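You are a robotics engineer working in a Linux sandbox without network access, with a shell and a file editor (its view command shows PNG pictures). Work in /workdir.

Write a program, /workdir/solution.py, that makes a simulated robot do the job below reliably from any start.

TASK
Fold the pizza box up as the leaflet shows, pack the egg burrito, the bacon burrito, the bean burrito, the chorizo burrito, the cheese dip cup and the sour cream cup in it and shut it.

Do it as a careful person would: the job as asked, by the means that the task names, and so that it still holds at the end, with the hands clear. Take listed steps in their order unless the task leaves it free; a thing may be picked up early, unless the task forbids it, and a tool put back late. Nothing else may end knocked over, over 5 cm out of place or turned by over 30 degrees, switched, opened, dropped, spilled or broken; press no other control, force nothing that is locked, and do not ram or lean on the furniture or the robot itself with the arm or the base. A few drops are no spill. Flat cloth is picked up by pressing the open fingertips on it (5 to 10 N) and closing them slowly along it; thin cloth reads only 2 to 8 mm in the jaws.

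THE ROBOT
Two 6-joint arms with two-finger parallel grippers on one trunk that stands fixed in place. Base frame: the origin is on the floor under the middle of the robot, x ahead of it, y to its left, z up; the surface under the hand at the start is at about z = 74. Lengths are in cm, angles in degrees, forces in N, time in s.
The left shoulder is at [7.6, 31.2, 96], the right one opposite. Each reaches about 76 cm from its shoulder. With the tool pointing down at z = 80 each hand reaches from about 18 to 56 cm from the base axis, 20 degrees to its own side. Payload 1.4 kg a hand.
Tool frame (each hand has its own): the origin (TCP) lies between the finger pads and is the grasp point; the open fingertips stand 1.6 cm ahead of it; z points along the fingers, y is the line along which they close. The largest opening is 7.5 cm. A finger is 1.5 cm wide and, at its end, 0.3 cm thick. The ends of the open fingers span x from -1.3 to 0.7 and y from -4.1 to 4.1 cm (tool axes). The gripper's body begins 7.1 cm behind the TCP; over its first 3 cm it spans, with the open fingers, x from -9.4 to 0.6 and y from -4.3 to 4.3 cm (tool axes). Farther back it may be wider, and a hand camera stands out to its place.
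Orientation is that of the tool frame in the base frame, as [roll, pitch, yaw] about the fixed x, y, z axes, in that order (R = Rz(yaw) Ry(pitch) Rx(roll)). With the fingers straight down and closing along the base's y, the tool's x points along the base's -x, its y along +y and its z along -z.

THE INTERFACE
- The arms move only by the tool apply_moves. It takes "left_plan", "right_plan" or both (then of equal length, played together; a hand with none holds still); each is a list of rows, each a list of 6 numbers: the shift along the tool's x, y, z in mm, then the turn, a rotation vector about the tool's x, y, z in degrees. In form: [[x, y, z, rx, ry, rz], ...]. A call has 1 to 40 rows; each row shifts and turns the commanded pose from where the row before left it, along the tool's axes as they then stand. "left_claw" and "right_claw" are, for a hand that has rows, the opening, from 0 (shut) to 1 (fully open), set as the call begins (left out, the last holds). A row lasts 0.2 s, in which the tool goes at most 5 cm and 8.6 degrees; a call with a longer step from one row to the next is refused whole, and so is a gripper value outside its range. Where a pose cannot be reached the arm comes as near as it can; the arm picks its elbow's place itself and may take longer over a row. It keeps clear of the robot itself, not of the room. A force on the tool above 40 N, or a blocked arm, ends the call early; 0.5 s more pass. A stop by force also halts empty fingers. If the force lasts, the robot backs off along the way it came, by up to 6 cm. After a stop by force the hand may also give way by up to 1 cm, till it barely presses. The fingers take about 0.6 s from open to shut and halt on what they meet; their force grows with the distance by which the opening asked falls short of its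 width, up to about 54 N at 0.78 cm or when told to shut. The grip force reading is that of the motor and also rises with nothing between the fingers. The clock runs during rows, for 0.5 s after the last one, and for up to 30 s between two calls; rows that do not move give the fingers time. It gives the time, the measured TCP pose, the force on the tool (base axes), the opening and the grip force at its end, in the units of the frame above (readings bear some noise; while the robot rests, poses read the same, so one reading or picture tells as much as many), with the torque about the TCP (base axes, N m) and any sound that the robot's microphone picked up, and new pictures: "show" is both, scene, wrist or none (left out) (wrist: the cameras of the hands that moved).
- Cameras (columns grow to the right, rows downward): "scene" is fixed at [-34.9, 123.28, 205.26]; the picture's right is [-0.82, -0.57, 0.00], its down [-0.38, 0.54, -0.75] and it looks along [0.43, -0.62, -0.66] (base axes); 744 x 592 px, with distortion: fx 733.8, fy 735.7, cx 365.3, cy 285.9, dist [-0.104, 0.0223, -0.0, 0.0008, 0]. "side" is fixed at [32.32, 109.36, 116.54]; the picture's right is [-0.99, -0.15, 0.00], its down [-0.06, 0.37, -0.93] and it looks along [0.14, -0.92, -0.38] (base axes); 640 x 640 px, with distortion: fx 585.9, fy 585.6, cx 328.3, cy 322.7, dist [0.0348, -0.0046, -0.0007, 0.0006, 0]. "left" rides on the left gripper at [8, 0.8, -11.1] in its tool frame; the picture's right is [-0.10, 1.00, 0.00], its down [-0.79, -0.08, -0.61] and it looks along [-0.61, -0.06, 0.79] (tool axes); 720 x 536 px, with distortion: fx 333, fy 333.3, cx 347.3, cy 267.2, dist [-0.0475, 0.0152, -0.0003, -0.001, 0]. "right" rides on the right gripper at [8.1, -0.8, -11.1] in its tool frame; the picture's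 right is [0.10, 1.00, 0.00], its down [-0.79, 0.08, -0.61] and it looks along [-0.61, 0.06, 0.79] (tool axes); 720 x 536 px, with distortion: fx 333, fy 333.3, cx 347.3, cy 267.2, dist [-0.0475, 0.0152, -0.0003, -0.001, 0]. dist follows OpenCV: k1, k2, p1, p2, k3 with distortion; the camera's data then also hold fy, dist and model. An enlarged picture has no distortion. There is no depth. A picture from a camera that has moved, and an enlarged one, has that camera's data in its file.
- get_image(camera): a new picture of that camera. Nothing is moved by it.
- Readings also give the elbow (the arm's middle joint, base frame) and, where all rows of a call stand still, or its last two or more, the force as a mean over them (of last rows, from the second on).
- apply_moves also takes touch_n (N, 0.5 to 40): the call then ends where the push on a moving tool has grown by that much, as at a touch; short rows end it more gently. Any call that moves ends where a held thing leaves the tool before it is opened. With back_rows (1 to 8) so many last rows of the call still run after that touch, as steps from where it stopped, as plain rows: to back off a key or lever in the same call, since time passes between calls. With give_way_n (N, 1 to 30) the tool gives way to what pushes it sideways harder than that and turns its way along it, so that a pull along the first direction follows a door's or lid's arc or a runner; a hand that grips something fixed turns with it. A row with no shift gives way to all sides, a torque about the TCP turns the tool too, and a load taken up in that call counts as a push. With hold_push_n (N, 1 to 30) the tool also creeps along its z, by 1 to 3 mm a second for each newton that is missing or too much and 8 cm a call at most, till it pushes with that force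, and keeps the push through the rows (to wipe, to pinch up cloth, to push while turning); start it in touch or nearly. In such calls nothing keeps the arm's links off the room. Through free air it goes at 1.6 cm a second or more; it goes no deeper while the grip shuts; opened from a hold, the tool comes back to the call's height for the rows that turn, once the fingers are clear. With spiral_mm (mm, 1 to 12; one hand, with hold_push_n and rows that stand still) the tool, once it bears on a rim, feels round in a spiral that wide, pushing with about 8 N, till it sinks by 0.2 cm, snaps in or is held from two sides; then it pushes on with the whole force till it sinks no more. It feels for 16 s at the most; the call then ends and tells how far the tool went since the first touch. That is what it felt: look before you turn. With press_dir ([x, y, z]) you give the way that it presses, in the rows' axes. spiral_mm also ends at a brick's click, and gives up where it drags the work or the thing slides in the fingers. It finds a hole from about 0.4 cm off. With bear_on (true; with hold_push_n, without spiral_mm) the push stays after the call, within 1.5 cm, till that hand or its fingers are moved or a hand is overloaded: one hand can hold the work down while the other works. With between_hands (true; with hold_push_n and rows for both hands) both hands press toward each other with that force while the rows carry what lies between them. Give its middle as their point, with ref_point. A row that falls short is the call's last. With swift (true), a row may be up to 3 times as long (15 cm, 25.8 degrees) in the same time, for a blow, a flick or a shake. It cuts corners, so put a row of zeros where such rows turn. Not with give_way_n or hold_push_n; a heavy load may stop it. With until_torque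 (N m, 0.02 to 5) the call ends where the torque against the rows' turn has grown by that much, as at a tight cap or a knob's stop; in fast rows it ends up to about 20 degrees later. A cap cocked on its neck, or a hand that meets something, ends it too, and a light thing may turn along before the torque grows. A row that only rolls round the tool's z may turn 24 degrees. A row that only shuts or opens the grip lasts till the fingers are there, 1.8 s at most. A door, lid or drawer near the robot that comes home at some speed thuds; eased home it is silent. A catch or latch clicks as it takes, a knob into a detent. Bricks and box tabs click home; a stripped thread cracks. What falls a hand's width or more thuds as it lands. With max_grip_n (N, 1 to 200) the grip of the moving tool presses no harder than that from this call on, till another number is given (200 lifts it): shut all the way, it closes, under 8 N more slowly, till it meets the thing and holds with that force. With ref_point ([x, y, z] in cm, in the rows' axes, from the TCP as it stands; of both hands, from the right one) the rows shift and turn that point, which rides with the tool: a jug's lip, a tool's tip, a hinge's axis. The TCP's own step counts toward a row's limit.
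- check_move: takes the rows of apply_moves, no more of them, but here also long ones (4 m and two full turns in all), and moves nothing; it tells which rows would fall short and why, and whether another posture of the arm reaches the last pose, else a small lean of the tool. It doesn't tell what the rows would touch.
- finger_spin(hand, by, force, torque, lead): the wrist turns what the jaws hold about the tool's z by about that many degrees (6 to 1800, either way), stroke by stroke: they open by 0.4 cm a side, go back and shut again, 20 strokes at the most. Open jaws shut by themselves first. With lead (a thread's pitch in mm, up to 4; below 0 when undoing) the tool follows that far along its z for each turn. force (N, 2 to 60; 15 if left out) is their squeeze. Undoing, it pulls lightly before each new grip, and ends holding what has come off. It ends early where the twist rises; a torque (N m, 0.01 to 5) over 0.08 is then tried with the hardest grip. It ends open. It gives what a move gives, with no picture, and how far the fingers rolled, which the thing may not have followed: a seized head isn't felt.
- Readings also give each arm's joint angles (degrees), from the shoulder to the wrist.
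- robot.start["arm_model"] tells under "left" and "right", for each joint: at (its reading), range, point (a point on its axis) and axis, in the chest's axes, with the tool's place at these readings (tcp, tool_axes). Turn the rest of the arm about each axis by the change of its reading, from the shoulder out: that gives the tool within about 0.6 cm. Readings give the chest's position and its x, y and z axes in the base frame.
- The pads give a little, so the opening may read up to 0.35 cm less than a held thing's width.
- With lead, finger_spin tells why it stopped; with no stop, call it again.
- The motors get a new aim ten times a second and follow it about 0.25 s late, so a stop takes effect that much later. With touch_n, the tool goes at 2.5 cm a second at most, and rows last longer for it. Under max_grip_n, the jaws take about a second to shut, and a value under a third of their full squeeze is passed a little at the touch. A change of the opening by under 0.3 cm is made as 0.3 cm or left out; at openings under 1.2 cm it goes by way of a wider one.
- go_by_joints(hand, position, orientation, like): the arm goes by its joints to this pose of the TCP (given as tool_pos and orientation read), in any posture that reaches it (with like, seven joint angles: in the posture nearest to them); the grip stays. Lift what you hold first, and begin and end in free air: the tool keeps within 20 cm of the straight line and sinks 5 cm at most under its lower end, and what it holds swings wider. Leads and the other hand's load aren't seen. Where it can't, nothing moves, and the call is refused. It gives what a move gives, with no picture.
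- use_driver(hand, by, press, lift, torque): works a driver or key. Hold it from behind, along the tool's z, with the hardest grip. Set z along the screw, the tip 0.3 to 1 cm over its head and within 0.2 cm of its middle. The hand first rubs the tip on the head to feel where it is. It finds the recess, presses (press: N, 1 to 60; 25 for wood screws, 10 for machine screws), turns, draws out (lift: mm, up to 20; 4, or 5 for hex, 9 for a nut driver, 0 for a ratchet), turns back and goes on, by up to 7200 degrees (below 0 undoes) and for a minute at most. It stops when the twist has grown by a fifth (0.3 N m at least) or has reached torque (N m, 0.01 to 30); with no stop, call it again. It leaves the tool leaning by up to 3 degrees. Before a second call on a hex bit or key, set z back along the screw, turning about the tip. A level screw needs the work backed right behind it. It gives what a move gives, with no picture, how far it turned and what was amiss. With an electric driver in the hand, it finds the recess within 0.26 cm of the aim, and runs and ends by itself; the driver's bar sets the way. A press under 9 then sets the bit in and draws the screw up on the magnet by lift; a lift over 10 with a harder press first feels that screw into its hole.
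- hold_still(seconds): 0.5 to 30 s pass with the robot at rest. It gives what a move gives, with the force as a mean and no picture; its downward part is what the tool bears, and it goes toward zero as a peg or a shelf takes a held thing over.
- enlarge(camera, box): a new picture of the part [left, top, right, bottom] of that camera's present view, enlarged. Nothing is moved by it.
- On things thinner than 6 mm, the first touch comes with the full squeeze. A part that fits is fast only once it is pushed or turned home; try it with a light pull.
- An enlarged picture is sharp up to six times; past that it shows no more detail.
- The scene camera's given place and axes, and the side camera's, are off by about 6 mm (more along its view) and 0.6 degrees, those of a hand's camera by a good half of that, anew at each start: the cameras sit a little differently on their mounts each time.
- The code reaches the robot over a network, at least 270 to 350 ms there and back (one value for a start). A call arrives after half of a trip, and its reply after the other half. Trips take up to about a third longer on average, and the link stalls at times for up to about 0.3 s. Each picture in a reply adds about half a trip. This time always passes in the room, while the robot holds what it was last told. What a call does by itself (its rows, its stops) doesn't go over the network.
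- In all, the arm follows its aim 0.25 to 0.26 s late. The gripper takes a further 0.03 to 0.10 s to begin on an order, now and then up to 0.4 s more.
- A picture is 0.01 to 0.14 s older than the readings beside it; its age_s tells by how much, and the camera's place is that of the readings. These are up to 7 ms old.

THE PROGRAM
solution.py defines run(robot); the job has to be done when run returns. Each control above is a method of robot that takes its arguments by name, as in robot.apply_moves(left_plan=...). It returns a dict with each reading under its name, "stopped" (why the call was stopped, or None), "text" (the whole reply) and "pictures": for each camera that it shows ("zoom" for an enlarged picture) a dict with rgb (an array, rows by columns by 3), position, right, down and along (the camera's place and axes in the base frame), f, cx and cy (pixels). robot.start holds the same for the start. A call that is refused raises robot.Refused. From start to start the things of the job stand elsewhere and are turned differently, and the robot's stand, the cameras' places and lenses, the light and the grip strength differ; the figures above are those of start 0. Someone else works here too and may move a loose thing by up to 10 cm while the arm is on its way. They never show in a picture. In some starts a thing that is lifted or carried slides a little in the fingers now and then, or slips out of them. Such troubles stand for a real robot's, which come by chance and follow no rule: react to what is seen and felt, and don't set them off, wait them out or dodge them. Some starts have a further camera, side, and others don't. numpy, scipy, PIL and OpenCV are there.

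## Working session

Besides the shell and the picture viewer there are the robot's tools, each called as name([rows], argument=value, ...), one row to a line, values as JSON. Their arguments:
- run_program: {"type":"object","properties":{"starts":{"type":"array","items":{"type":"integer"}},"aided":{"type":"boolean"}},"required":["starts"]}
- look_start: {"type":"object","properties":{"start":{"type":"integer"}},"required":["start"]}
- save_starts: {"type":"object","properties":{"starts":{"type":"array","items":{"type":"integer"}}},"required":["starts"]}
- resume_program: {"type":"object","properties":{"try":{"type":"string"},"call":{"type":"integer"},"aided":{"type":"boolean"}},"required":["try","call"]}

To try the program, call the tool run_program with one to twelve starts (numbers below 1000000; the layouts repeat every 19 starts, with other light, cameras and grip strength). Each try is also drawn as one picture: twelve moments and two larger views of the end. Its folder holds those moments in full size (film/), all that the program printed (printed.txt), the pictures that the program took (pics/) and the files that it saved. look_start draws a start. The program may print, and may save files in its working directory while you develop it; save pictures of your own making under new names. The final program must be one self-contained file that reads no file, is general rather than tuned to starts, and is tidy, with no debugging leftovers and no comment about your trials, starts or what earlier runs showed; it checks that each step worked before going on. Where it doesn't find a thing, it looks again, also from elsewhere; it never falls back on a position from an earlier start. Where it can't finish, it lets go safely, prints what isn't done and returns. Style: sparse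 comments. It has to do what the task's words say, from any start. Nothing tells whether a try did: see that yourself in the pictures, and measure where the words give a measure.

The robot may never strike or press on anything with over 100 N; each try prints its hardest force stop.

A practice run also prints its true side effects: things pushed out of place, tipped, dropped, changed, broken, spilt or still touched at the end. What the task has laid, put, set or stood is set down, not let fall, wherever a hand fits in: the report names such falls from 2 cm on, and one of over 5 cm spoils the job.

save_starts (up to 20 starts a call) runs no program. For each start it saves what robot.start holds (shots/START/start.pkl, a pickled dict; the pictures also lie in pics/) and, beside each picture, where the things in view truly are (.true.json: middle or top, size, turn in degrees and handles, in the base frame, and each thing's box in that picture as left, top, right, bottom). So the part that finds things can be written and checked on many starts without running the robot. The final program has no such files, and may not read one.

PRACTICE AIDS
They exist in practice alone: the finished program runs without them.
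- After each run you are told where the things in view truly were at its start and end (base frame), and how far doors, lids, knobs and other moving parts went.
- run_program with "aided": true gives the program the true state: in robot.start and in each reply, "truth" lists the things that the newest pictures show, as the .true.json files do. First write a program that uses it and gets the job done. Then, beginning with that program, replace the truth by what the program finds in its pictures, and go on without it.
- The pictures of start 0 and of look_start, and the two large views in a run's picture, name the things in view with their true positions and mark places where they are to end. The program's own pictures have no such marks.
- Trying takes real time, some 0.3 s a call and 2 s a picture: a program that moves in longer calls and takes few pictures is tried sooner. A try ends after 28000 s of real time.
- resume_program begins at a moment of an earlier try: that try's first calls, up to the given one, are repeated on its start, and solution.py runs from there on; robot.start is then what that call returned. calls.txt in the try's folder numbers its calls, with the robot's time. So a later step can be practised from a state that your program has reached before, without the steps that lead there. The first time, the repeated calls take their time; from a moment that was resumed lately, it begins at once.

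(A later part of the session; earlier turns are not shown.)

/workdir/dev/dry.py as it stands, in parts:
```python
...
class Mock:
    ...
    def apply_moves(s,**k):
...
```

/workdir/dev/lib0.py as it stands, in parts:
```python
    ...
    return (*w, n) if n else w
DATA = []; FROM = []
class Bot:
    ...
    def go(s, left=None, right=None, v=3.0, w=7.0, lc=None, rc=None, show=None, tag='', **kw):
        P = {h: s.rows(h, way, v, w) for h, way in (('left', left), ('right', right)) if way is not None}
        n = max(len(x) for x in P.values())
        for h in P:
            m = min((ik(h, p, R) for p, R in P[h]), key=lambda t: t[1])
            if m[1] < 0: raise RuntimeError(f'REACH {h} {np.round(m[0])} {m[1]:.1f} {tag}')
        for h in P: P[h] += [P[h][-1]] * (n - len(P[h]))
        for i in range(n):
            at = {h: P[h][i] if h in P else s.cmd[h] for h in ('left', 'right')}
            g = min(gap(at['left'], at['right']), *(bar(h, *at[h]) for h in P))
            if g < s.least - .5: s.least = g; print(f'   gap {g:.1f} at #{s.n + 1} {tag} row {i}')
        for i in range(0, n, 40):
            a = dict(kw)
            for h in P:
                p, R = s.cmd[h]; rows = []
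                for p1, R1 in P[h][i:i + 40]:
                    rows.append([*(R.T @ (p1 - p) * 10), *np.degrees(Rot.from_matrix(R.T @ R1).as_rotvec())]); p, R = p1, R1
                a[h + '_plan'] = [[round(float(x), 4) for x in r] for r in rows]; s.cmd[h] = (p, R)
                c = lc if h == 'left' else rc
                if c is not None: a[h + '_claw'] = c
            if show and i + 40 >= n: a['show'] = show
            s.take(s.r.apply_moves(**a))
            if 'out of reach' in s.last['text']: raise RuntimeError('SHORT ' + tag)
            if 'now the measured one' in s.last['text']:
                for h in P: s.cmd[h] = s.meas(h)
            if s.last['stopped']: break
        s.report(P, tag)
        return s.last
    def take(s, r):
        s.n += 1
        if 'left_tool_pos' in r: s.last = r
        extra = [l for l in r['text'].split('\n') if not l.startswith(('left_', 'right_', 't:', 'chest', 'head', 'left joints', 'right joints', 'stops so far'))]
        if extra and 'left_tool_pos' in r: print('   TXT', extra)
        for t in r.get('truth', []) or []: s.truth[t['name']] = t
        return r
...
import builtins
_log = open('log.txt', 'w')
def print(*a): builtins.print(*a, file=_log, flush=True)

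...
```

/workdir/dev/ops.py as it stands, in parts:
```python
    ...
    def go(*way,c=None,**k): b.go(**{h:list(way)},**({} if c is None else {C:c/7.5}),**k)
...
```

```bash
cd /workdir; cat runs/033*/log.txt | grep -v ' press ' | sed -e 's/err=[^]]*] //' | cut -c1-150
```

```text
plan (25.8, 'right', 0, -1, -5, 9, 1.0)
#1  r p=[50.3 -8.5 77.7] F=[ 0.8 -0.5 -3.2] w=7.49 g=0.0
#2 touch r p=[50.2 -8.7 76.8] F=[ 1.4 -0.1 -7.2] w=7.49 g=0.0
   level -3 -0.9 -0.83
   level -1.7 -1.1 -0.78
   level -0.4 -1.7 0.8
#6 close r p=[49.2 -8.4 75.7] F=[ -2.4   0.  -21.3] w=7.09 g=9.8
#7 slide r p=[49.3 -8.4 75.7] F=[ -2.5   0.3 -21.2] w=6.95 g=15.2
#8 slide r p=[49.4 -8.4 75.7] F=[ -2.6   0.2 -21.5] w=6.8 g=16.1
#9 slide r p=[49.5 -8.4 75.7] F=[ -2.4   0.2 -21.5] w=6.7 g=15.8
#10 slide r p=[49.5 -8.4 75.7] F=[ -2.4   0.1 -21.7] w=6.55 g=15.5
#11 slide r p=[49.6 -8.4 75.7] F=[ -2.3   0.2 -21.5] w=6.3 g=10.1
#12 slide r p=[49.6 -8.4 75.7] F=[ -2.2   0.1 -21.6] w=6.16 g=15.3
#13 roll5 r p=[49.3 -8.4 75.8] F=[ -4.3   0.6 -19.9] w=5.54 g=3.9
#14 roll12 r p=[49.  -8.4 76.1] F=[ -5.    0.1 -18.8] w=5.36 g=13.5
#15 roll20 r p=[48.6 -8.4 76.4] F=[ -4.1   0.2 -16.3] w=5.0 g=7.9
    rs=20 [36.9, -8.3, 74.1] -2.0 0
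#17 up r p=[47.6 -8.2 77.2] F=[-3.3 -0.5 -6.6] w=4.79 g=0.0
    rs=4 [36.9, -8.4, 74.1] -2.0 0
#19 back r p=[50.  -8.4 75.9] F=[  0.7   0.3 -11.4] w=5.69 g=0.0
    rs=4 [36.8, -8.3, 74.1] -2.0 0
#21 close r p=[49.7 -8.3 75.8] F=[  0.7   0.4 -18.4] w=5.15 g=16.2
    rs=4 [36.9, -8.3, 74.1] -2.0 0
#23 up r p=[47.8 -8.2 77.4] F=[-0.8 -0.2 -8.9] w=5.08 g=12.6
    rs=46 [36.9, -8.3, 74.1] -2.0 0
#25 back r p=[50.2 -8.5 76. ] F=[  0.8   0.3 -11.7] w=5.98 g=0.0
    rs=18 [36.9, -8.3, 74.1] -2.0 0
#27 close r p=[49.8 -8.5 75.8] F=[  0.7   0.5 -18.5] w=4.97 g=20.7
    rs=17 [37.0, -8.3, 74.1] -2.0 0
#29 up r p=[47.8 -8.3 77.5] F=[ 0.  -0.3 -9.3] w=4.57 g=19.8
    rs=62 [37.0, -8.3, 74.1] -2.0 0
#31 back r p=[49.8 -8.6 75.9] F=[  1.   -0.  -11.9] w=5.51 g=0.0
    rs=27 [36.8, -8.3, 74.1] -2.0 0
#33 close r p=[49.5 -8.4 75.8] F=[  1.    0.3 -18.6] w=4.61 g=20.0
    rs=28 [36.9, -8.3, 74.1] -2.0 0
#35 up r p=[47.3 -8.3 77.7] F=[  2.6  -0.2 -11.6] w=3.38 g=15.1
    rs=82 [37.2, -8.5, 74.1] -1.0 0
#37 back r p=[49.5 -8.4 76.1] F=[  0.4   0.4 -12. ] w=4.39 g=4.5
    rs=28 [36.8, -8.5, 74.1] -1.0 0
#39 close r p=[49.5 -8.3 76.2] F=[  0.2   0.5 -19.3] w=4.1 g=19.3
    rs=30 [36.8, -8.5, 74.1] -1.0 0
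#41 up r p=[47.3 -8.4 77.7] F=[  4.7   0.2 -13.6] w=3.46 g=20.6
    rs=77 [36.9, -8.6, 74.1] -1.0 0
#43 back r p=[49.4 -8.4 76.1] F=[  0.2   0.1 -11.9] w=4.43 g=4.9
    rs=27 [36.5, -8.5, 74.2] -1.0 0
#45 close r p=[49.3 -8.3 76.2] F=[  0.4   0.3 -19.4] w=4.07 g=23.1
    rs=29 [36.5, -8.5, 74.2] -1.0 0
#47 pinch r p=[48.9 -8.2 78. ] F=[-1.2  0.5 -8.5] w=1.98 g=12.6
    rs=58 [36.5, -8.5, 74.1] -1.0 0
#49 over r p=[47.2 -7.5 77.5] F=[ 3.9  0.3 -8.2] w=0.22 g=34.5
    rs=137 rbe=-2 rfe=-2 [40.7, -7.7, 74.1] -1.0 0
#51 ease r p=[49.4 -7.5 78.8] F=[-0.8 -0.  -5.9] w=0.22 g=34.8
#53 carry r p=[48.  -2.8 78.9] F=[-1.3  1.1 -3.5] w=0.22 g=34.5
#54 off r p=[44.8 -2.9 83.2] F=[-1.8  0.3  3.2] w=6.98 g=0.1
    rs=72 rbe=-1 rfe=-1 [37.7, -2.9, 74.1] -4.0 0
#56  r p=[ 30.3 -42.2  94.6] F=[-0.3  0.7  2.7] w=6.98 g=0.0
plan (25.2, 'right', 0, 1, -15, 10, 1.0)
#1  r p=[27.9  4.7 77.5] F=[ 0.2  0.8 -2.7] w=7.5 g=0.1
#2 touch r p=[27.7  4.6 76.6] F=[  1.1   2.8 -10.1] w=7.49 g=0.0
   level -3 1.6 -0.66
   level -1.7 1.3 -0.66
   level -0.4 1.4 -0.52
   level 0.9 0.3 -0.17
   level 1.5 -0.2 -0.09
   level 2.1 -0.5 0.36
#9 close r p=[27.8  4.  75.9] F=[  2.6  -0.9 -21.5] w=6.21 g=3.8
#10 slide r p=[28.   4.5 76.4] F=[  2.   -0.2 -22.5] w=5.66 g=0.0
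#11 roll5 r p=[29.2  4.8 76.7] F=[  2.7  -0.5 -23.3] w=5.26 g=0.1
#12 roll12 r p=[31.6  5.8 76.8] F=[  2.9  -0.8 -21.3] w=5.26 g=0.0
#13 roll20 r p=[34.9  7.8 77.3] F=[  1.9  -1.  -18.6] w=4.86 g=0.0
     [40.1, 2.4, 74.1] -9.0 0
MISSED
#15  r p=[36.1 10.6 89.4] F=[  1.6   1.3 -15. ] w=4.86 g=0.1
     [40.1, 2.4, 74.1] -9.0 0
#17  r p=[ 30.9 -39.9  92.6] F=[-1.   2.7 10.7] w=4.86 g=0.0
plan (20.6, 'right', 4, -1, -20, 8, 0.8)
#18  r p=[54.1  0.2 84.8] F=[  6.    0.1 -17.3] w=7.46 g=0.0
#19 touch r p=[52.3 -2.2 79.9] F=[  6.7  -2.9 -11.6] w=7.46 g=0.0
   level -3 -1.1 -0.14
```

```bash
cd /workdir; grep -v level runs/033_start4/log.txt | sed -n 8,14p; python - <<'E'
s=open('dev/lib0.py').read()
s=s.replace("        s.n += 1\n","        s.n += 1; builtins.print('#', s.n, r.get('stopped'), r['text'], file=_txt, flush=True)\n").replace("_log = open('log.txt', 'w')","_log = open('log.txt', 'w'); _txt = open('text.txt', 'w')")
s=s.replace("            s.take(s.r.apply_moves(**a))","            if CHECK: builtins.print('CHECK', s.r.check_move(**{k: x for k, x in a.items() if k.endswith('plan')})['text'], file=_txt)\n            s.take(s.r.apply_moves(**a))").replace("DATA = []; FROM = []","DATA = []; FROM = []; CHECK = []")
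open('dev/lib0.py','w').write(s)
E
cat > solution.py <<'E'
import sys; sys.path.insert(0,'/workdir/dev')
from ops import *
def run(robot):
    b=Bot(robot); D=pickle.load(open('/workdir/runs/033_start4/data.pkl','rb')); b.cmd['right']=D[7][3:5]; CHECK.append(1)
    b.go(right=[(*D[8][3:5],5)],rc=0,max_grip_n=7)
    b.go(right=[(*D[9][3:5],2)],rc=5.79/7.5,max_grip_n=200)
    b.go(right=[(*D[10][3:5],3)],rc=5.26/7.5,max_grip_n=200)
E
```

```text
#7 press r p=[27.6  4.3 76. ] err=[3.1 5.3 4.9] F=[  1.1  -0.7 -22.6] w=7.47 g=0.1
#8 press r p=[27.7  4.3 76. ] err=[3.1 5.2 4.9] F=[  1.5  -0.7 -22.3] w=7.47 g=0.0
#9 close r p=[27.8  4.  75.9] err=[2.5 5.3 4.7] F=[  2.6  -0.9 -21.5] w=6.21 g=3.8
#10 slide r p=[28.   4.5 76.4] err=[3.1 5.9 5.2] F=[  2.   -0.2 -22.5] w=5.66 g=0.0
#11 roll5 r p=[29.2  4.8 76.7] err=[2.6 5.4 5.5] F=[  2.7  -0.5 -23.3] w=5.26 g=0.1
#12 roll12 r p=[31.6  5.8 76.8] err=[2.7 5.5 5.8] F=[  2.9  -0.8 -21.3] w=5.26 g=0.0
#13 roll20 r p=[34.9  7.8 77.3] err=[2.7 5.4 6.6] F=[  1.9  -1.  -18.6] w=4.86 g=0.0
```

resume_program(try="033_start4", call=8)

```text
start 4: the program ran to its end; ended at 24 s after 6 calls; force stops 0; side effects: order box is still touched; picture: runs/034_start4/film.png
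truly, at the start (base frame, cm): pizza box middle [40.1, 2.4, 74.1], turned -9.0 degrees; egg burrito middle [31.4, -31.3, 75.8], turned 120.0 degrees; pizza box inside top [40.1, 2.5, 74.3], turned -9.0 degrees; bacon burrito middle [35.5, -43.1, 75.8], turned 25.0 degrees; bean burrito middle [54.1, -32.6, 75.8], turned -90.0 degrees; chorizo burrito middle [63.6, -29.2, 75.8], turned 80.0 degrees; cheese dip cup middle [68.0, 34.0, 75.7], turned -85.0 degrees; sour cream cup middle [59.7, 40.8, 75.7], turned -174.0 degrees; pizza box left lid wing middle [32.6, 30.6, 74.1], turned to 0.0 degrees (shut 90.0, open 0.0); pizza box lid flap middle [46.3, 40.7, 74.1], turned to 0.0 degrees (shut 90.0, open 0.0); pizza box lid middle [44.3, 28.4, 74.1], turned to 0.0 degrees (shut 90.0, open 0.0); pizza box left back ear middle [29.5, 17.5, 74.1], turned to 0.0 degrees (shut 90.0, open 0.0); pizza box back wall middle [42.3, 15.6, 74.1], turned to -0.0 degrees (shut 90.0, open 0.0); pizza box right lid wing middle [56.1, 26.8, 74.1], turned to 0.0 degrees (shut 90.0, open 0.0); peg tin middle [38.0, -94.0, 76.2], turned -90.0 degrees; pizza box inner wall middle [37.0, -16.9, 74.1], turned to -0.0 degrees (shut 90.0, open 0.0)
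truly, at the end (base frame, cm): pizza box middle [40.2, 2.4, 74.1], turned -9.0 degrees; egg burrito middle [31.4, -31.3, 75.8], turned 120.0 degrees; pizza box inside top [40.2, 2.5, 74.3], turned -9.0 degrees; bacon burrito middle [35.5, -43.1, 75.8], turned 25.0 degrees; bean burrito middle [54.1, -32.6, 75.8], turned -90.0 degrees; chorizo burrito middle [63.6, -29.2, 75.8], turned 80.0 degrees; cheese dip cup middle [68.0, 34.0, 75.7], turned -85.0 degrees; sour cream cup middle [59.7, 40.8, 75.7], turned -174.0 degrees; pizza box left side middle [27.4, 4.4, 74.1], turned to 0.0 degrees (shut 90.0, open 0.0); pizza box left front ear middle [25.4, -8.7, 74.2], turned to 0.2 degrees (shut 90.0, open 0.0); pizza box left back ear middle [29.6, 17.5, 74.2], turned to 0.3 degrees (shut 90.0, open 0.0); pizza box front wall middle [38.1, -10.9, 74.2], turned to 0.0 degrees (shut 90.0, open 0.0); pizza box back wall middle [42.3, 15.6, 74.1], turned to 0.0 degrees (shut 90.0, open 0.0); pizza box wall top middle [37.6, -14.0, 74.2], turned to -0.0 degrees (shut 90.0, open 0.0); pizza box inner wall middle [37.1, -17.0, 74.2], turned to -0.0 degrees (shut 90.0, open 0.0); pizza box right side middle [53.0, 0.3, 74.2], turned to 0.0 degrees (shut 90.0, open 0.0)
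truly, parts that move: pizza box left lid wing turns from 90 (shut) to 0 (open) degrees: 0 at the start, 0 to 0 on the way, 0 at the end; pizza box lid flap turns from 90 (shut) to 0 (open) degrees: 0 at the start, 0 to 0 on the way, 0 at the end; pizza box lid turns from 90 (shut) to 0 (open) degrees: 0 at the start, 0 to 0 on the way, 0 at the end; pizza box left back ear turns from 90 (shut) to 0 (open) degrees: 0 at the start, 0 to 0.3 on the way, 0.3 at the end; pizza box back wall turns from 90 (shut) to 0 (open) degrees: -0 at the start, -0 to -0 on the way, 0 at the end; pizza box right lid wing turns from 90 (shut) to 0 (open) degrees: 0 at the start, 0 to 0 on the way, 0 at the end; pizza box inner wall turns from 90 (shut) to 0 (open) degrees: -0 at the start, -0 to -0 on the way, -0 at the end; pizza box left side turns from 90 (shut) to 0 (open) degrees: 0 at the start, -0.1 to 0 on the way, 0 at the end
```

```bash
cd /workdir; cat runs/034*/log.txt; grep -v -E '^left_|chest' runs/034*/text.txt | cut -c1-400
```

```text
resumed [array([0., 0., 0.]), array([0., 0., 0.])]
#1  r p=[27.8  4.  75.9] err=[2.4 5.3 4.7] F=[  2.6  -0.9 -21.6] w=5.95 g=3.4
#2  r p=[27.7  4.  76. ] err=[2.8 5.4 4.7] F=[  1.5  -0.7 -21.5] w=5.71 g=0.0
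#3  r p=[28.1  4.  76.2] err=[1.6 4.6 4.9] F=[  2.7  -0.7 -21.8] w=5.16 g=0.1
CHECK every row is in reach
# 1 None t: 20.5
right_tool_pos: [27.75, 4.01, 75.93]
right_orientation: [178.7, 13.9, -99.5]
right_contact_force: [0.3, 3.7, 20.6]
right_wrist_torque: [-0.22, -0.1, -0.04]
right_gripper_width: 5.95
right_gripper_force: 3.4
right_joint angles: [57.0, 41.1, 0.0, 100.8, 25.9, 83.3, -22.9]
right_elbow: [16.5, -13.79, 115.9]
right joints allow a turn about the tool's z of: [60.0, -60.0]
CHECK every row is in reach
# 2 None t: 22.0
right_tool_pos: [27.67, 3.97, 75.97]
right_orientation: [178.7, 14.4, -99.2]
right_contact_force: [-0.4, 2.0, 21.8]
right_wrist_torque: [-0.12, 0.04, -0.05]
right_gripper_width: 5.71
right_gripper_force: 0.0
right_joint angles: [57.0, 40.6, 0.0, 101.6, 25.2, 83.0, -23.2]
right_elbow: [16.41, -13.91, 116.0]
right joints allow a turn about the tool's z of: [60.0, -40.0]
CHECK every row is in reach
# 3 None t: 23.8
right_tool_pos: [28.13, 4.05, 76.16]
right_orientation: [174.7, 13.7, -100.0]
right_contact_force: [-3.7, 1.4, 22.1]
right_wrist_torque: [-0.28, -0.55, 0.03]
right_gripper_width: 5.16
right_gripper_force: 0.1
right_joint angles: [55.2, 42.6, 0.0, 97.3, 29.8, 79.5, -24.4]
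right_elbow: [17.31, -13.69, 115.4]
right joints allow a turn about the tool's z of: [150.0, -90.0]
```

```bash
cd /workdir; python - <<'E'
import pickle,numpy as np
for r,a,b in(('033_start4',7,13),('033_start3',13,40)):
    D=pickle.load(open(f'runs/{r}/data.pkl','rb'))
    for i in range(a,min(b,len(D))): print(r[-1],i+1,np.round(D[i][1],1),np.round(D[i][1]-D[i][3],1),D[i][6])
E
cat runs/033_start4/calls.txt | sed -n 7,13p
```

```text
4 8 [27.7  4.3 76. ] [3.1 5.2 4.9] [-1.7, 0.7, 21.3]
4 9 [27.8  4.  75.9] [2.5 5.3 4.7] [-1.1, 2.5, 19.9]
4 10 [28.   4.5 76.4] [3.1 5.9 5.2] [2.0, 3.7, 2.3]
4 11 [29.2  4.8 76.7] [2.6 5.4 5.5] [-4.1, -4.4, 0.8]
4 12 [31.6  5.8 76.8] [2.7 5.5 5.8] [-4.8, -4.8, 1.5]
4 13 [34.9  7.8 77.3] [2.7 5.4 6.6] [-3.9, -3.9, 1.0]
3 14 [49.  -8.4 76.1] [8.5 2.5 6.5] [8.5, 0.5, 19.0]
3 15 [48.6 -8.4 76.4] [8.4 2.9 6.4] [6.7, 1.5, 17.6]
3 16 [47.6 -8.2 77.2] [4.8 2.4 4.7] [4.2, 1.0, 9.9]
3 17 [50.  -8.4 75.9] [1.6 0.2 3.7] [-4.1, -3.1, 9.8]
3 18 [49.7 -8.3 75.8] [3.  0.8 6. ] [0.6, 0.1, 20.5]
3 19 [47.8 -8.2 77.4] [4.5 2.3 5. ] [1.6, 1.7, 10.8]
3 20 [50.2 -8.5 76. ] [1.5 0.2 3.7] [-5.2, -2.7, 10.1]
3 21 [49.8 -8.5 75.8] [2.8 0.7 6. ] [6.5, 3.3, 18.1]
3 22 [47.8 -8.3 77.5] [4.5 2.4 5.2] [-1.1, 2.6, 14.3]
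3 23 [49.8 -8.6 75.9] [1.2 0.3 3.7] [-5.0, -3.1, 10.7]
3 24 [49.5 -8.4 75.8] [2.7 0.8 6. ] [1.9, 1.3, 19.9]
3 25 [47.3 -8.3 77.7] [4.4 2.3 5.4] [-3.6, -2.1, 16.4]
3 26 [49.5 -8.4 76.1] [1.8 0.4 3.8] [-4.0, -2.5, 11.8]
3 27 [49.5 -8.3 76.2] [3.6 1.  6.3] [5.7, 3.3, 20.8]
3 28 [47.3 -8.4 77.7] [4.3 2.2 5.7] [-4.5, 1.4, 19.5]
3 29 [49.4 -8.4 76.1] [1.7 0.5 3.8] [-5.6, -2.5, 10.3]
3 30 [49.3 -8.3 76.2] [3.5 1.1 6.2] [3.6, 1.9, 20.1]
3 31 [48.9 -8.2 78. ] [2.6 0.4 3.1] [6.5, 1.6, 8.8]
3 32 [47.2 -7.5 77.5] [2.4 1.5 3.8] [-1.7, 0.7, 9.7]
3 33 [49.4 -7.5 78.8] [1.9 0.6 2. ] [-2.1, -1.5, 3.3]
3 34 [48.  -2.8 78.9] [ 1.6 -0.4  1.8] [-2.2, -5.6, 3.8]
3 35 [44.8 -2.9 83.2] [ 0.6  0.  -0.6] [4.4, 2.9, -1.2]
3 36 [ 30.3 -42.2  94.6] [ 0.3 -0.2 -0.5] [2.9, -0.5, -0.5]
7 17.2 s apply_moves
8 18.2 s apply_moves
9 20.1 s apply_moves
10 21.8 s apply_moves
11 23.4 s apply_moves
12 24.9 s apply_moves
13 26.3 s apply_moves
```

```bash
cd /workdir; ls; ls dev; wc -l dev/*.py; cat solution.py
```

```text
dev
log.txt
pics
runs
shots
solution.py
start0
__pycache__
chk.py
dry.py
fitc.py
fitk.py
kin.py
lib0.py
log.txt
mont.py
ops.py
top.py
   10 dev/chk.py
   34 dev/dry.py
   50 dev/fitc.py
   18 dev/fitk.py
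   22 dev/kin.py
  204 dev/lib0.py
   14 dev/mont.py
   95 dev/ops.py
   20 dev/top.py
  467 total
import sys; sys.path.insert(0,'/workdir/dev')
from ops import *
def run(robot):
    b=Bot(robot); D=pickle.load(open('/workdir/runs/033_start4/data.pkl','rb')); b.cmd['right']=D[7][3:5]; CHECK.append(1)
    b.go(right=[(*D[8][3:5],5)],rc=0,max_grip_n=7)
    b.go(right=[(*D[9][3:5],2)],rc=5.79/7.5,max_grip_n=200)
    b.go(right=[(*D[10][3:5],3)],rc=5.26/7.5,max_grip_n=200)
```

```bash
cd /workdir; cat dev/lib0.py
```

```text
import numpy as np, pickle, math
from scipy.spatial.transform import Rotation as Rot

def rotv(v): return Rot.from_rotvec(np.radians(np.asarray(v, float))).as_matrix()
def Rz(a): return rotv([0, 0, a])
def Ry(a): return rotv([0, a, 0])
def Rx(a): return rotv([a, 0, 0])
def unit(v):
    v = np.asarray(v, float); return v / np.linalg.norm(v)
def frame(z, y=None, x=None):
    z = unit(z)
    if y is not None:
        x = unit(np.cross(y, z))
    else:
        x = unit(np.asarray(x, float) - z * np.dot(x, z))
    return np.column_stack([x, np.cross(z, x), z])
DOWN = np.diag([-1., 1, -1])
LO = np.array([-148, -88, 2, -88, 2, -118.]); HI = np.array([173, 118, 175, 88, 178, 118.])
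def ik(side, p, R):
    sg = 1 if side == 'left' else -1
    w = np.asarray(p) - 4.4 * R[:, 0] - 16.63 * R[:, 2]
    d = w[:2] - [6, 30 * sg]
    az = math.atan2(d[1], d[0])
    Rl = Rz(-math.degrees(az)) @ R
    z = Rl[:, 2]
    yaw = math.asin(np.clip(z[1], -1, 1))
    pitch = math.atan2(-z[2], z[0])
    R0 = Ry(math.degrees(pitch)) @ Rz(math.degrees(yaw)) @ np.array([[0, 0, 1.], [0, 1, 0], [-1, 0, 0]])
    E = R0.T @ Rl
    roll = math.atan2(E[1, 0], E[0, 0])
    r = np.hypot(*d) - 2 - 7.4 * math.cos(pitch); h = w[2] - 96 + 7.4 * math.sin(pitch)
    L1, L2 = 26.4, math.hypot(24.5, 6); D = math.hypot(r, h)
    slack = L1 + L2 - D
    c = np.clip((L1 ** 2 + D ** 2 - L2 ** 2) / (2 * L1 * D), -1, 1)
    a1 = math.atan2(h, r) + math.acos(c)
    e = np.array([L1 * math.cos(a1), L1 * math.sin(a1)])
    a2 = math.atan2(h - e[1], r - e[0]) - math.atan2(6, 24.5)
    q2 = 90 - math.degrees(a1); q4 = 90 - math.degrees(a2) - q2
    q5 = math.degrees(pitch) + math.degrees(a2)
    q = np.array([-sg * math.degrees(az), q2, q4, q5, 90 + sg * math.degrees(yaw), -sg * math.degrees(roll)])
    return q, min(slack * 4, (q - LO).min(), (HI - q).min())


NOM = []
KJ = np.array([80, 80, 80, 10, 10, 10.])
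def fk(side, q):
    sg = 1 if side == 'left' else -1
    R = Rz(-sg * q[0]); p = np.array([6, 30. * sg, 96]) + R @ [2, 0, 0]
    J = [(np.array([6, 30. * sg, 96]), np.array([0, 0, -sg])), (p, R[:, 1])]
    R = R @ Ry(q[1]); p = p + R @ [0, 0, 26.4]; J.append((p, R[:, 1]))
    R = R @ Ry(q[2] - 90); p = p + R @ [24.5, 0, 6]; J.append((p, R[:, 1]))
    R = R @ Ry(q[3]); p = p + R @ [7.4, 0, 0]; J.append((p, sg * R[:, 2]))
    R = R @ Rz(sg * (q[4] - 90)) @ np.array([[0, 0, 1.], [0, 1, 0], [-1, 0, 0]]); J.append((p, -sg * R[:, 2]))
    R = R @ Rz(-sg * q[5])
    return p + R @ [4.4, 0, 16.63], R, J
def loaded(side, p, R, F, at=None):
    """the command under which the tool stays at p, R while it pushes with F at the point at"""
    q, _ = ik(side, p, R); J = fk(side, q)[2]; at = p if at is None else at
    tau = np.array([np.dot(np.cross(a, (at - o) / 100), F) for o, a in J])
    o = fk(side, q + np.degrees(tau / KJ))[:2]; NOM.append((o[0], p, R)); del NOM[:-40]
    return o
def tip(side, P, R, F=(0, 0, 0), n=None, off=(0, 0, 1.6)):
    P = np.asarray(P, float)
    w = loaded(side, P - R @ np.asarray(off, float), R, np.asarray(F, float), P)
    return (*w, n) if n else w
DATA = []; FROM = []; CHECK = []
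class Bot:
    def __init__(s, robot):
        s.r = robot; s.last = robot.start; s.cmd = {}; s.n = 0; s.least = 3; s.cams = dict(robot.start.get('pictures') or {})
        for h in ('left', 'right'): s.cmd[h] = s.meas(h)
        s.truth = {t['name']: t for t in robot.start.get('truth', [])}
        if robot.start['t'] > 0:
            import glob
            for f in sorted(glob.glob('/workdir/runs/*/data.pkl')):
                for d in pickle.load(open(f, 'rb')):
                    if np.linalg.norm(d[1] - s.meas(d[0])[0]) < .25 and f.split('/')[-2][:3] in FROM: s.cmd[d[0]] = (d[3], d[4])
            print('resumed', [np.round(s.cmd[h][0] - s.meas(h)[0], 1) for h in s.cmd])
    def meas(s, h):
        return np.array(s.last[h + '_tool_pos']), Rot.from_euler('xyz', s.last[h + '_orientation'], degrees=True).as_matrix()
    def rows(s, h, way, v, w):
        p, R = s.cmd[h]; out = []
        for (p1, R1, *k) in way:
            p1 = np.asarray(p1, float)
            rv = Rot.from_matrix(R.T @ R1).as_rotvec()
            n = k[0] if k else max(1, math.ceil(max(np.linalg.norm(p1 - p) / v, np.degrees(np.linalg.norm(rv)) / w)))
            n = max(n, math.ceil(np.linalg.norm(p1 - p) / 4.5), math.ceil(np.degrees(np.linalg.norm(rv)) / 8))
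            for i in range(1, n + 1):
                out.append((p + (p1 - p) * i / n, R @ Rot.from_rotvec(rv * i / n).as_matrix()))
            p, R = p1, R1
        return out
    def go(s, left=None, right=None, v=3.0, w=7.0, lc=None, rc=None, show=None, tag='', **kw):
        P = {h: s.rows(h, way, v, w) for h, way in (('left', left), ('right', right)) if way is not None}
        n = max(len(x) for x in P.values())
        for h in P:
            m = min((ik(h, p, R) for p, R in P[h]), key=lambda t: t[1])
            if m[1] < 0: raise RuntimeError(f'REACH {h} {np.round(m[0])} {m[1]:.1f} {tag}')
        for h in P: P[h] += [P[h][-1]] * (n - len(P[h]))
        for i in range(n):
            at = {h: P[h][i] if h in P else s.cmd[h] for h in ('left', 'right')}
            g = min(gap(at['left'], at['right']), *(bar(h, *at[h]) for h in P))
            if g < s.least - .5: s.least = g; print(f'   gap {g:.1f} at #{s.n + 1} {tag} row {i}')
        for i in range(0, n, 40):
            a = dict(kw)
            for h in P:
                p, R = s.cmd[h]; rows = []
                for p1, R1 in P[h][i:i + 40]:
                    rows.append([*(R.T @ (p1 - p) * 10), *np.degrees(Rot.from_matrix(R.T @ R1).as_rotvec())]); p, R = p1, R1
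                a[h + '_plan'] = [[round(float(x), 4) for x in r] for r in rows]; s.cmd[h] = (p, R)
                c = lc if h == 'left' else rc
                if c is not None: a[h + '_claw'] = c
            if show and i + 40 >= n: a['show'] = show
            if CHECK: builtins.print('CHECK', s.r.check_move(**{k: x for k, x in a.items() if k.endswith('plan')})['text'], file=_txt)
            s.take(s.r.apply_moves(**a))
            if 'out of reach' in s.last['text']: raise RuntimeError('SHORT ' + tag)
            if 'now the measured one' in s.last['text']:
                for h in P: s.cmd[h] = s.meas(h)
            if s.last['stopped']: break
        s.report(P, tag)
        return s.last
    def take(s, r):
        s.n += 1; builtins.print('#', s.n, r.get('stopped'), r['text'], file=_txt, flush=True)
        if 'left_tool_pos' in r: s.last = r
        extra = [l for l in r['text'].split('\n') if not l.startswith(('left_', 'right_', 't:', 'chest', 'head', 'left joints', 'right joints', 'stops so far'))]
        if extra and 'left_tool_pos' in r: print('   TXT', extra)
        for t in r.get('truth', []) or []: s.truth[t['name']] = t
        return r
    def report(s, hs, tag):
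        for h in hs:
            p, R = s.meas(h); pc, Rc = s.cmd[h]
            DATA.append((h, p, R, pc, Rc, s.last[h + '_joint angles'], s.last[h + '_contact_force'], s.last[h + '_wrist_torque'])); pickle.dump(DATA, open('data.pkl', 'wb'))
            print(f"#{s.n} {tag} {h[0]} p={np.round(p,1)} err={np.round(p-pc,1)} F={np.round(s.force(h)[:3],1)} w={s.last[h+'_gripper_width']} g={s.last[h+'_gripper_force']}")
    def force(s, h):
        p, R = s.meas(h); q, _ = ik(h, p, R); qc, _ = ik(h, *s.cmd[h]); at = p + 1.6 * R[:, 2]
        A = np.array([[*np.cross(a, (at - o) / 100), a @ R[:, 0]] for o, a in fk(h, q)[2]])
        w = 1 / np.array([.4, .7, 1., .1, .1, .07])
        A = np.vstack([A * w[:, None], [0, 0, 0, 1 / (.01 + .05 * s.last[h + '_gripper_width'])]])
        return np.linalg.lstsq(A, np.append(np.radians(qc - q) * KJ * w, 0), rcond=None)[0]
    def pic(s, cam): return s.take(s.r.get_image(camera=cam))['pictures'][cam]
    def zoom(s, cam, box): return s.take(s.r.enlarge(camera=cam, box=[int(x) for x in box]))['pictures']['zoom']
    def zoom_at(s, cam, P, rad):
        if cam not in s.cams: s.cams[cam] = s.pic(cam)
        c = s.cams[cam]; d = np.asarray(P) - c['position']; z = d @ c['along']
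        u = c['cx'] + c['f'] * (d @ c['right']) / z; v = c['cy'] + c['f'] * (d @ c['down']) / z; k = c['f'] * rad / z
        H, W = c['rgb'].shape[:2]
        return s.zoom(cam, [max(0, u - k), max(0, v - k * .8), min(W, u + k), min(H, v + k * .8)])
    def box(s):
        t = s.truth['pizza box']; c = np.array([*t['centre'][:2], 74.0]); R = Rz(t['yaw'])
        return (lambda u, v, z=0: c + R @ [u, v, z]), R
    def angles(s):
        print('   ', ' '.join(f"{''.join(w[0] for w in n[10:].split())}={t['now']:.0f}" for n, t in s.truth.items() if 'now' in t and abs(t['now']) > .4), s.truth['pizza box']['centre'], s.truth['pizza box']['yaw'], s.truth['pizza box']['tilt'])

def lean(az, tilt, roll=0):
    """tool leaning by tilt so that it points toward azimuth az; camera side toward az+180+roll"""
    return Rz(az) @ Ry(-tilt) @ Rz(roll) @ DOWN
import builtins
_log = open('log.txt', 'w'); _txt = open('text.txt', 'w')
def print(*a): builtins.print(*a, file=_log, flush=True)

def settle(b, h, p, R, tol=.15, n=4, **kw):
    """bring the measured pose to p, R by correcting the command"""
    b.go(**{h: [(p, R)]}, **kw)
    for i in range(n):
        pm, Rm = b.meas(h); e = p - pm
        if np.linalg.norm(e) < tol: break
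        pc, Rc = b.cmd[h]
        b.go(**{h: [(pc + e * .9, Rc, 2)]}, tag='fix')
def hold(b, h, P, R, F, off=(0, 0, 1.6)):
    off = np.asarray(off, float)
    b.go(**{h: [(P + [0, 0, 1.2] - R @ off, R)]})
    b.go(**{h: [(P + [0, 0, -1.2] - R @ off, R, 10)]})
    pm, Rm = b.meas(h)
    b.go(**{h: [(*loaded(h, pm, R, np.array([0, 0, -F]), pm + R @ off), 10)]}, tag='hold')
def az_of(h, P): return math.degrees(math.atan2(P[1] - (30 if h == 'left' else -30), P[0] - 6))

def best(h, p, Rs): return max(Rs, key=lambda R: ik(h, p, R)[1])
np.set_printoptions(suppress=True)

HAND = np.array([(0, y, 0, .8) for y in (-3.8, 3.8)] + [(x, y, -8, 1.6) for x in (-8.9, -4.4, -1.4) for y in (-5.7, 0, 5.7)] + [(-2, y, -4, 1.5) for y in (-4, 4)]
                + [(-4.4, 0, -12, 3.8), (-4.4, 0, -16.6, 3.6), (4, 0, -11.5, 1.2), (9.2, .8, -12, 2.5)])
def balls(h, p, R):
    sg = 1 if h == 'left' else -1; q = ik(h, p, R)[0]; J = fk(h, q)[2]
    Ru = Rz(-sg * q[0]) @ Ry(q[1]); Rf = Ru @ Ry(q[2] - 90); Rw = Rf @ Ry(q[3])
    parts = [(p, R * [1, sg, 1], HAND), (J[3][0], Rw, np.array([(0, 0, 0, 4.2), (7.2, 0, 4.8, 4.2)])),
             (J[2][0], Rf, np.array([(0, 0, 0, 5.2), (3, 0, 6, 4.6)] + [(x, 0, 6, 4.8) for x in (8, 12, 16, 20)])),
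             (J[2][0], Ru, np.array([(0, 0, z, 5) for z in (-5, -10, -15)]))]
    return np.vstack([o + L[:, :3] @ M.T for o, M, L in parts]), np.concatenate([L[:, 3] for o, M, L in parts])
def gap(l, r):
    A, ra = balls('left', *l); B, rb = balls('right', *r)
    return (np.linalg.norm(A[:, None] - B, axis=2) - ra[:, None] - rb).min()
def bar(h, p, R):
    c, r = balls(h, p, R); c, r = c[:19], r[:19]
    return (np.hypot(np.maximum(c[:, 0] - 16.6, 0), np.maximum(np.maximum(83.5 - c[:, 2], c[:, 2] - 92), 0)) - r).min()
up=np.array([0,0,1.])
def hover(h,p,R,z=12,a=20): return p+[0,0,z],Rz(az_of(h,p))@Ry(-a)@Rz(-az_of(h,p))@R

def push(b, h, P, R, F, tag='', tol=.35, Fmax=11, n=4, off=(0, 0, 1.6), it=3):
    """push the fingertip to P against a load along F, adding force while it lags"""
    F = np.asarray(F, float); d = unit(F); f = np.linalg.norm(F)
    for i in range(it):
        b.go(**{h: [tip(h, P, R, d * f, n=n if i == 0 else 2, off=off)]}, tag=tag)
        p, Rm = b.meas(h); lag = (P - p - Rm @ np.asarray(off)) @ d
        if lag < tol or f >= Fmax: break
        f = min(Fmax, f + min(1.5, lag * 1.3))
    return f
```

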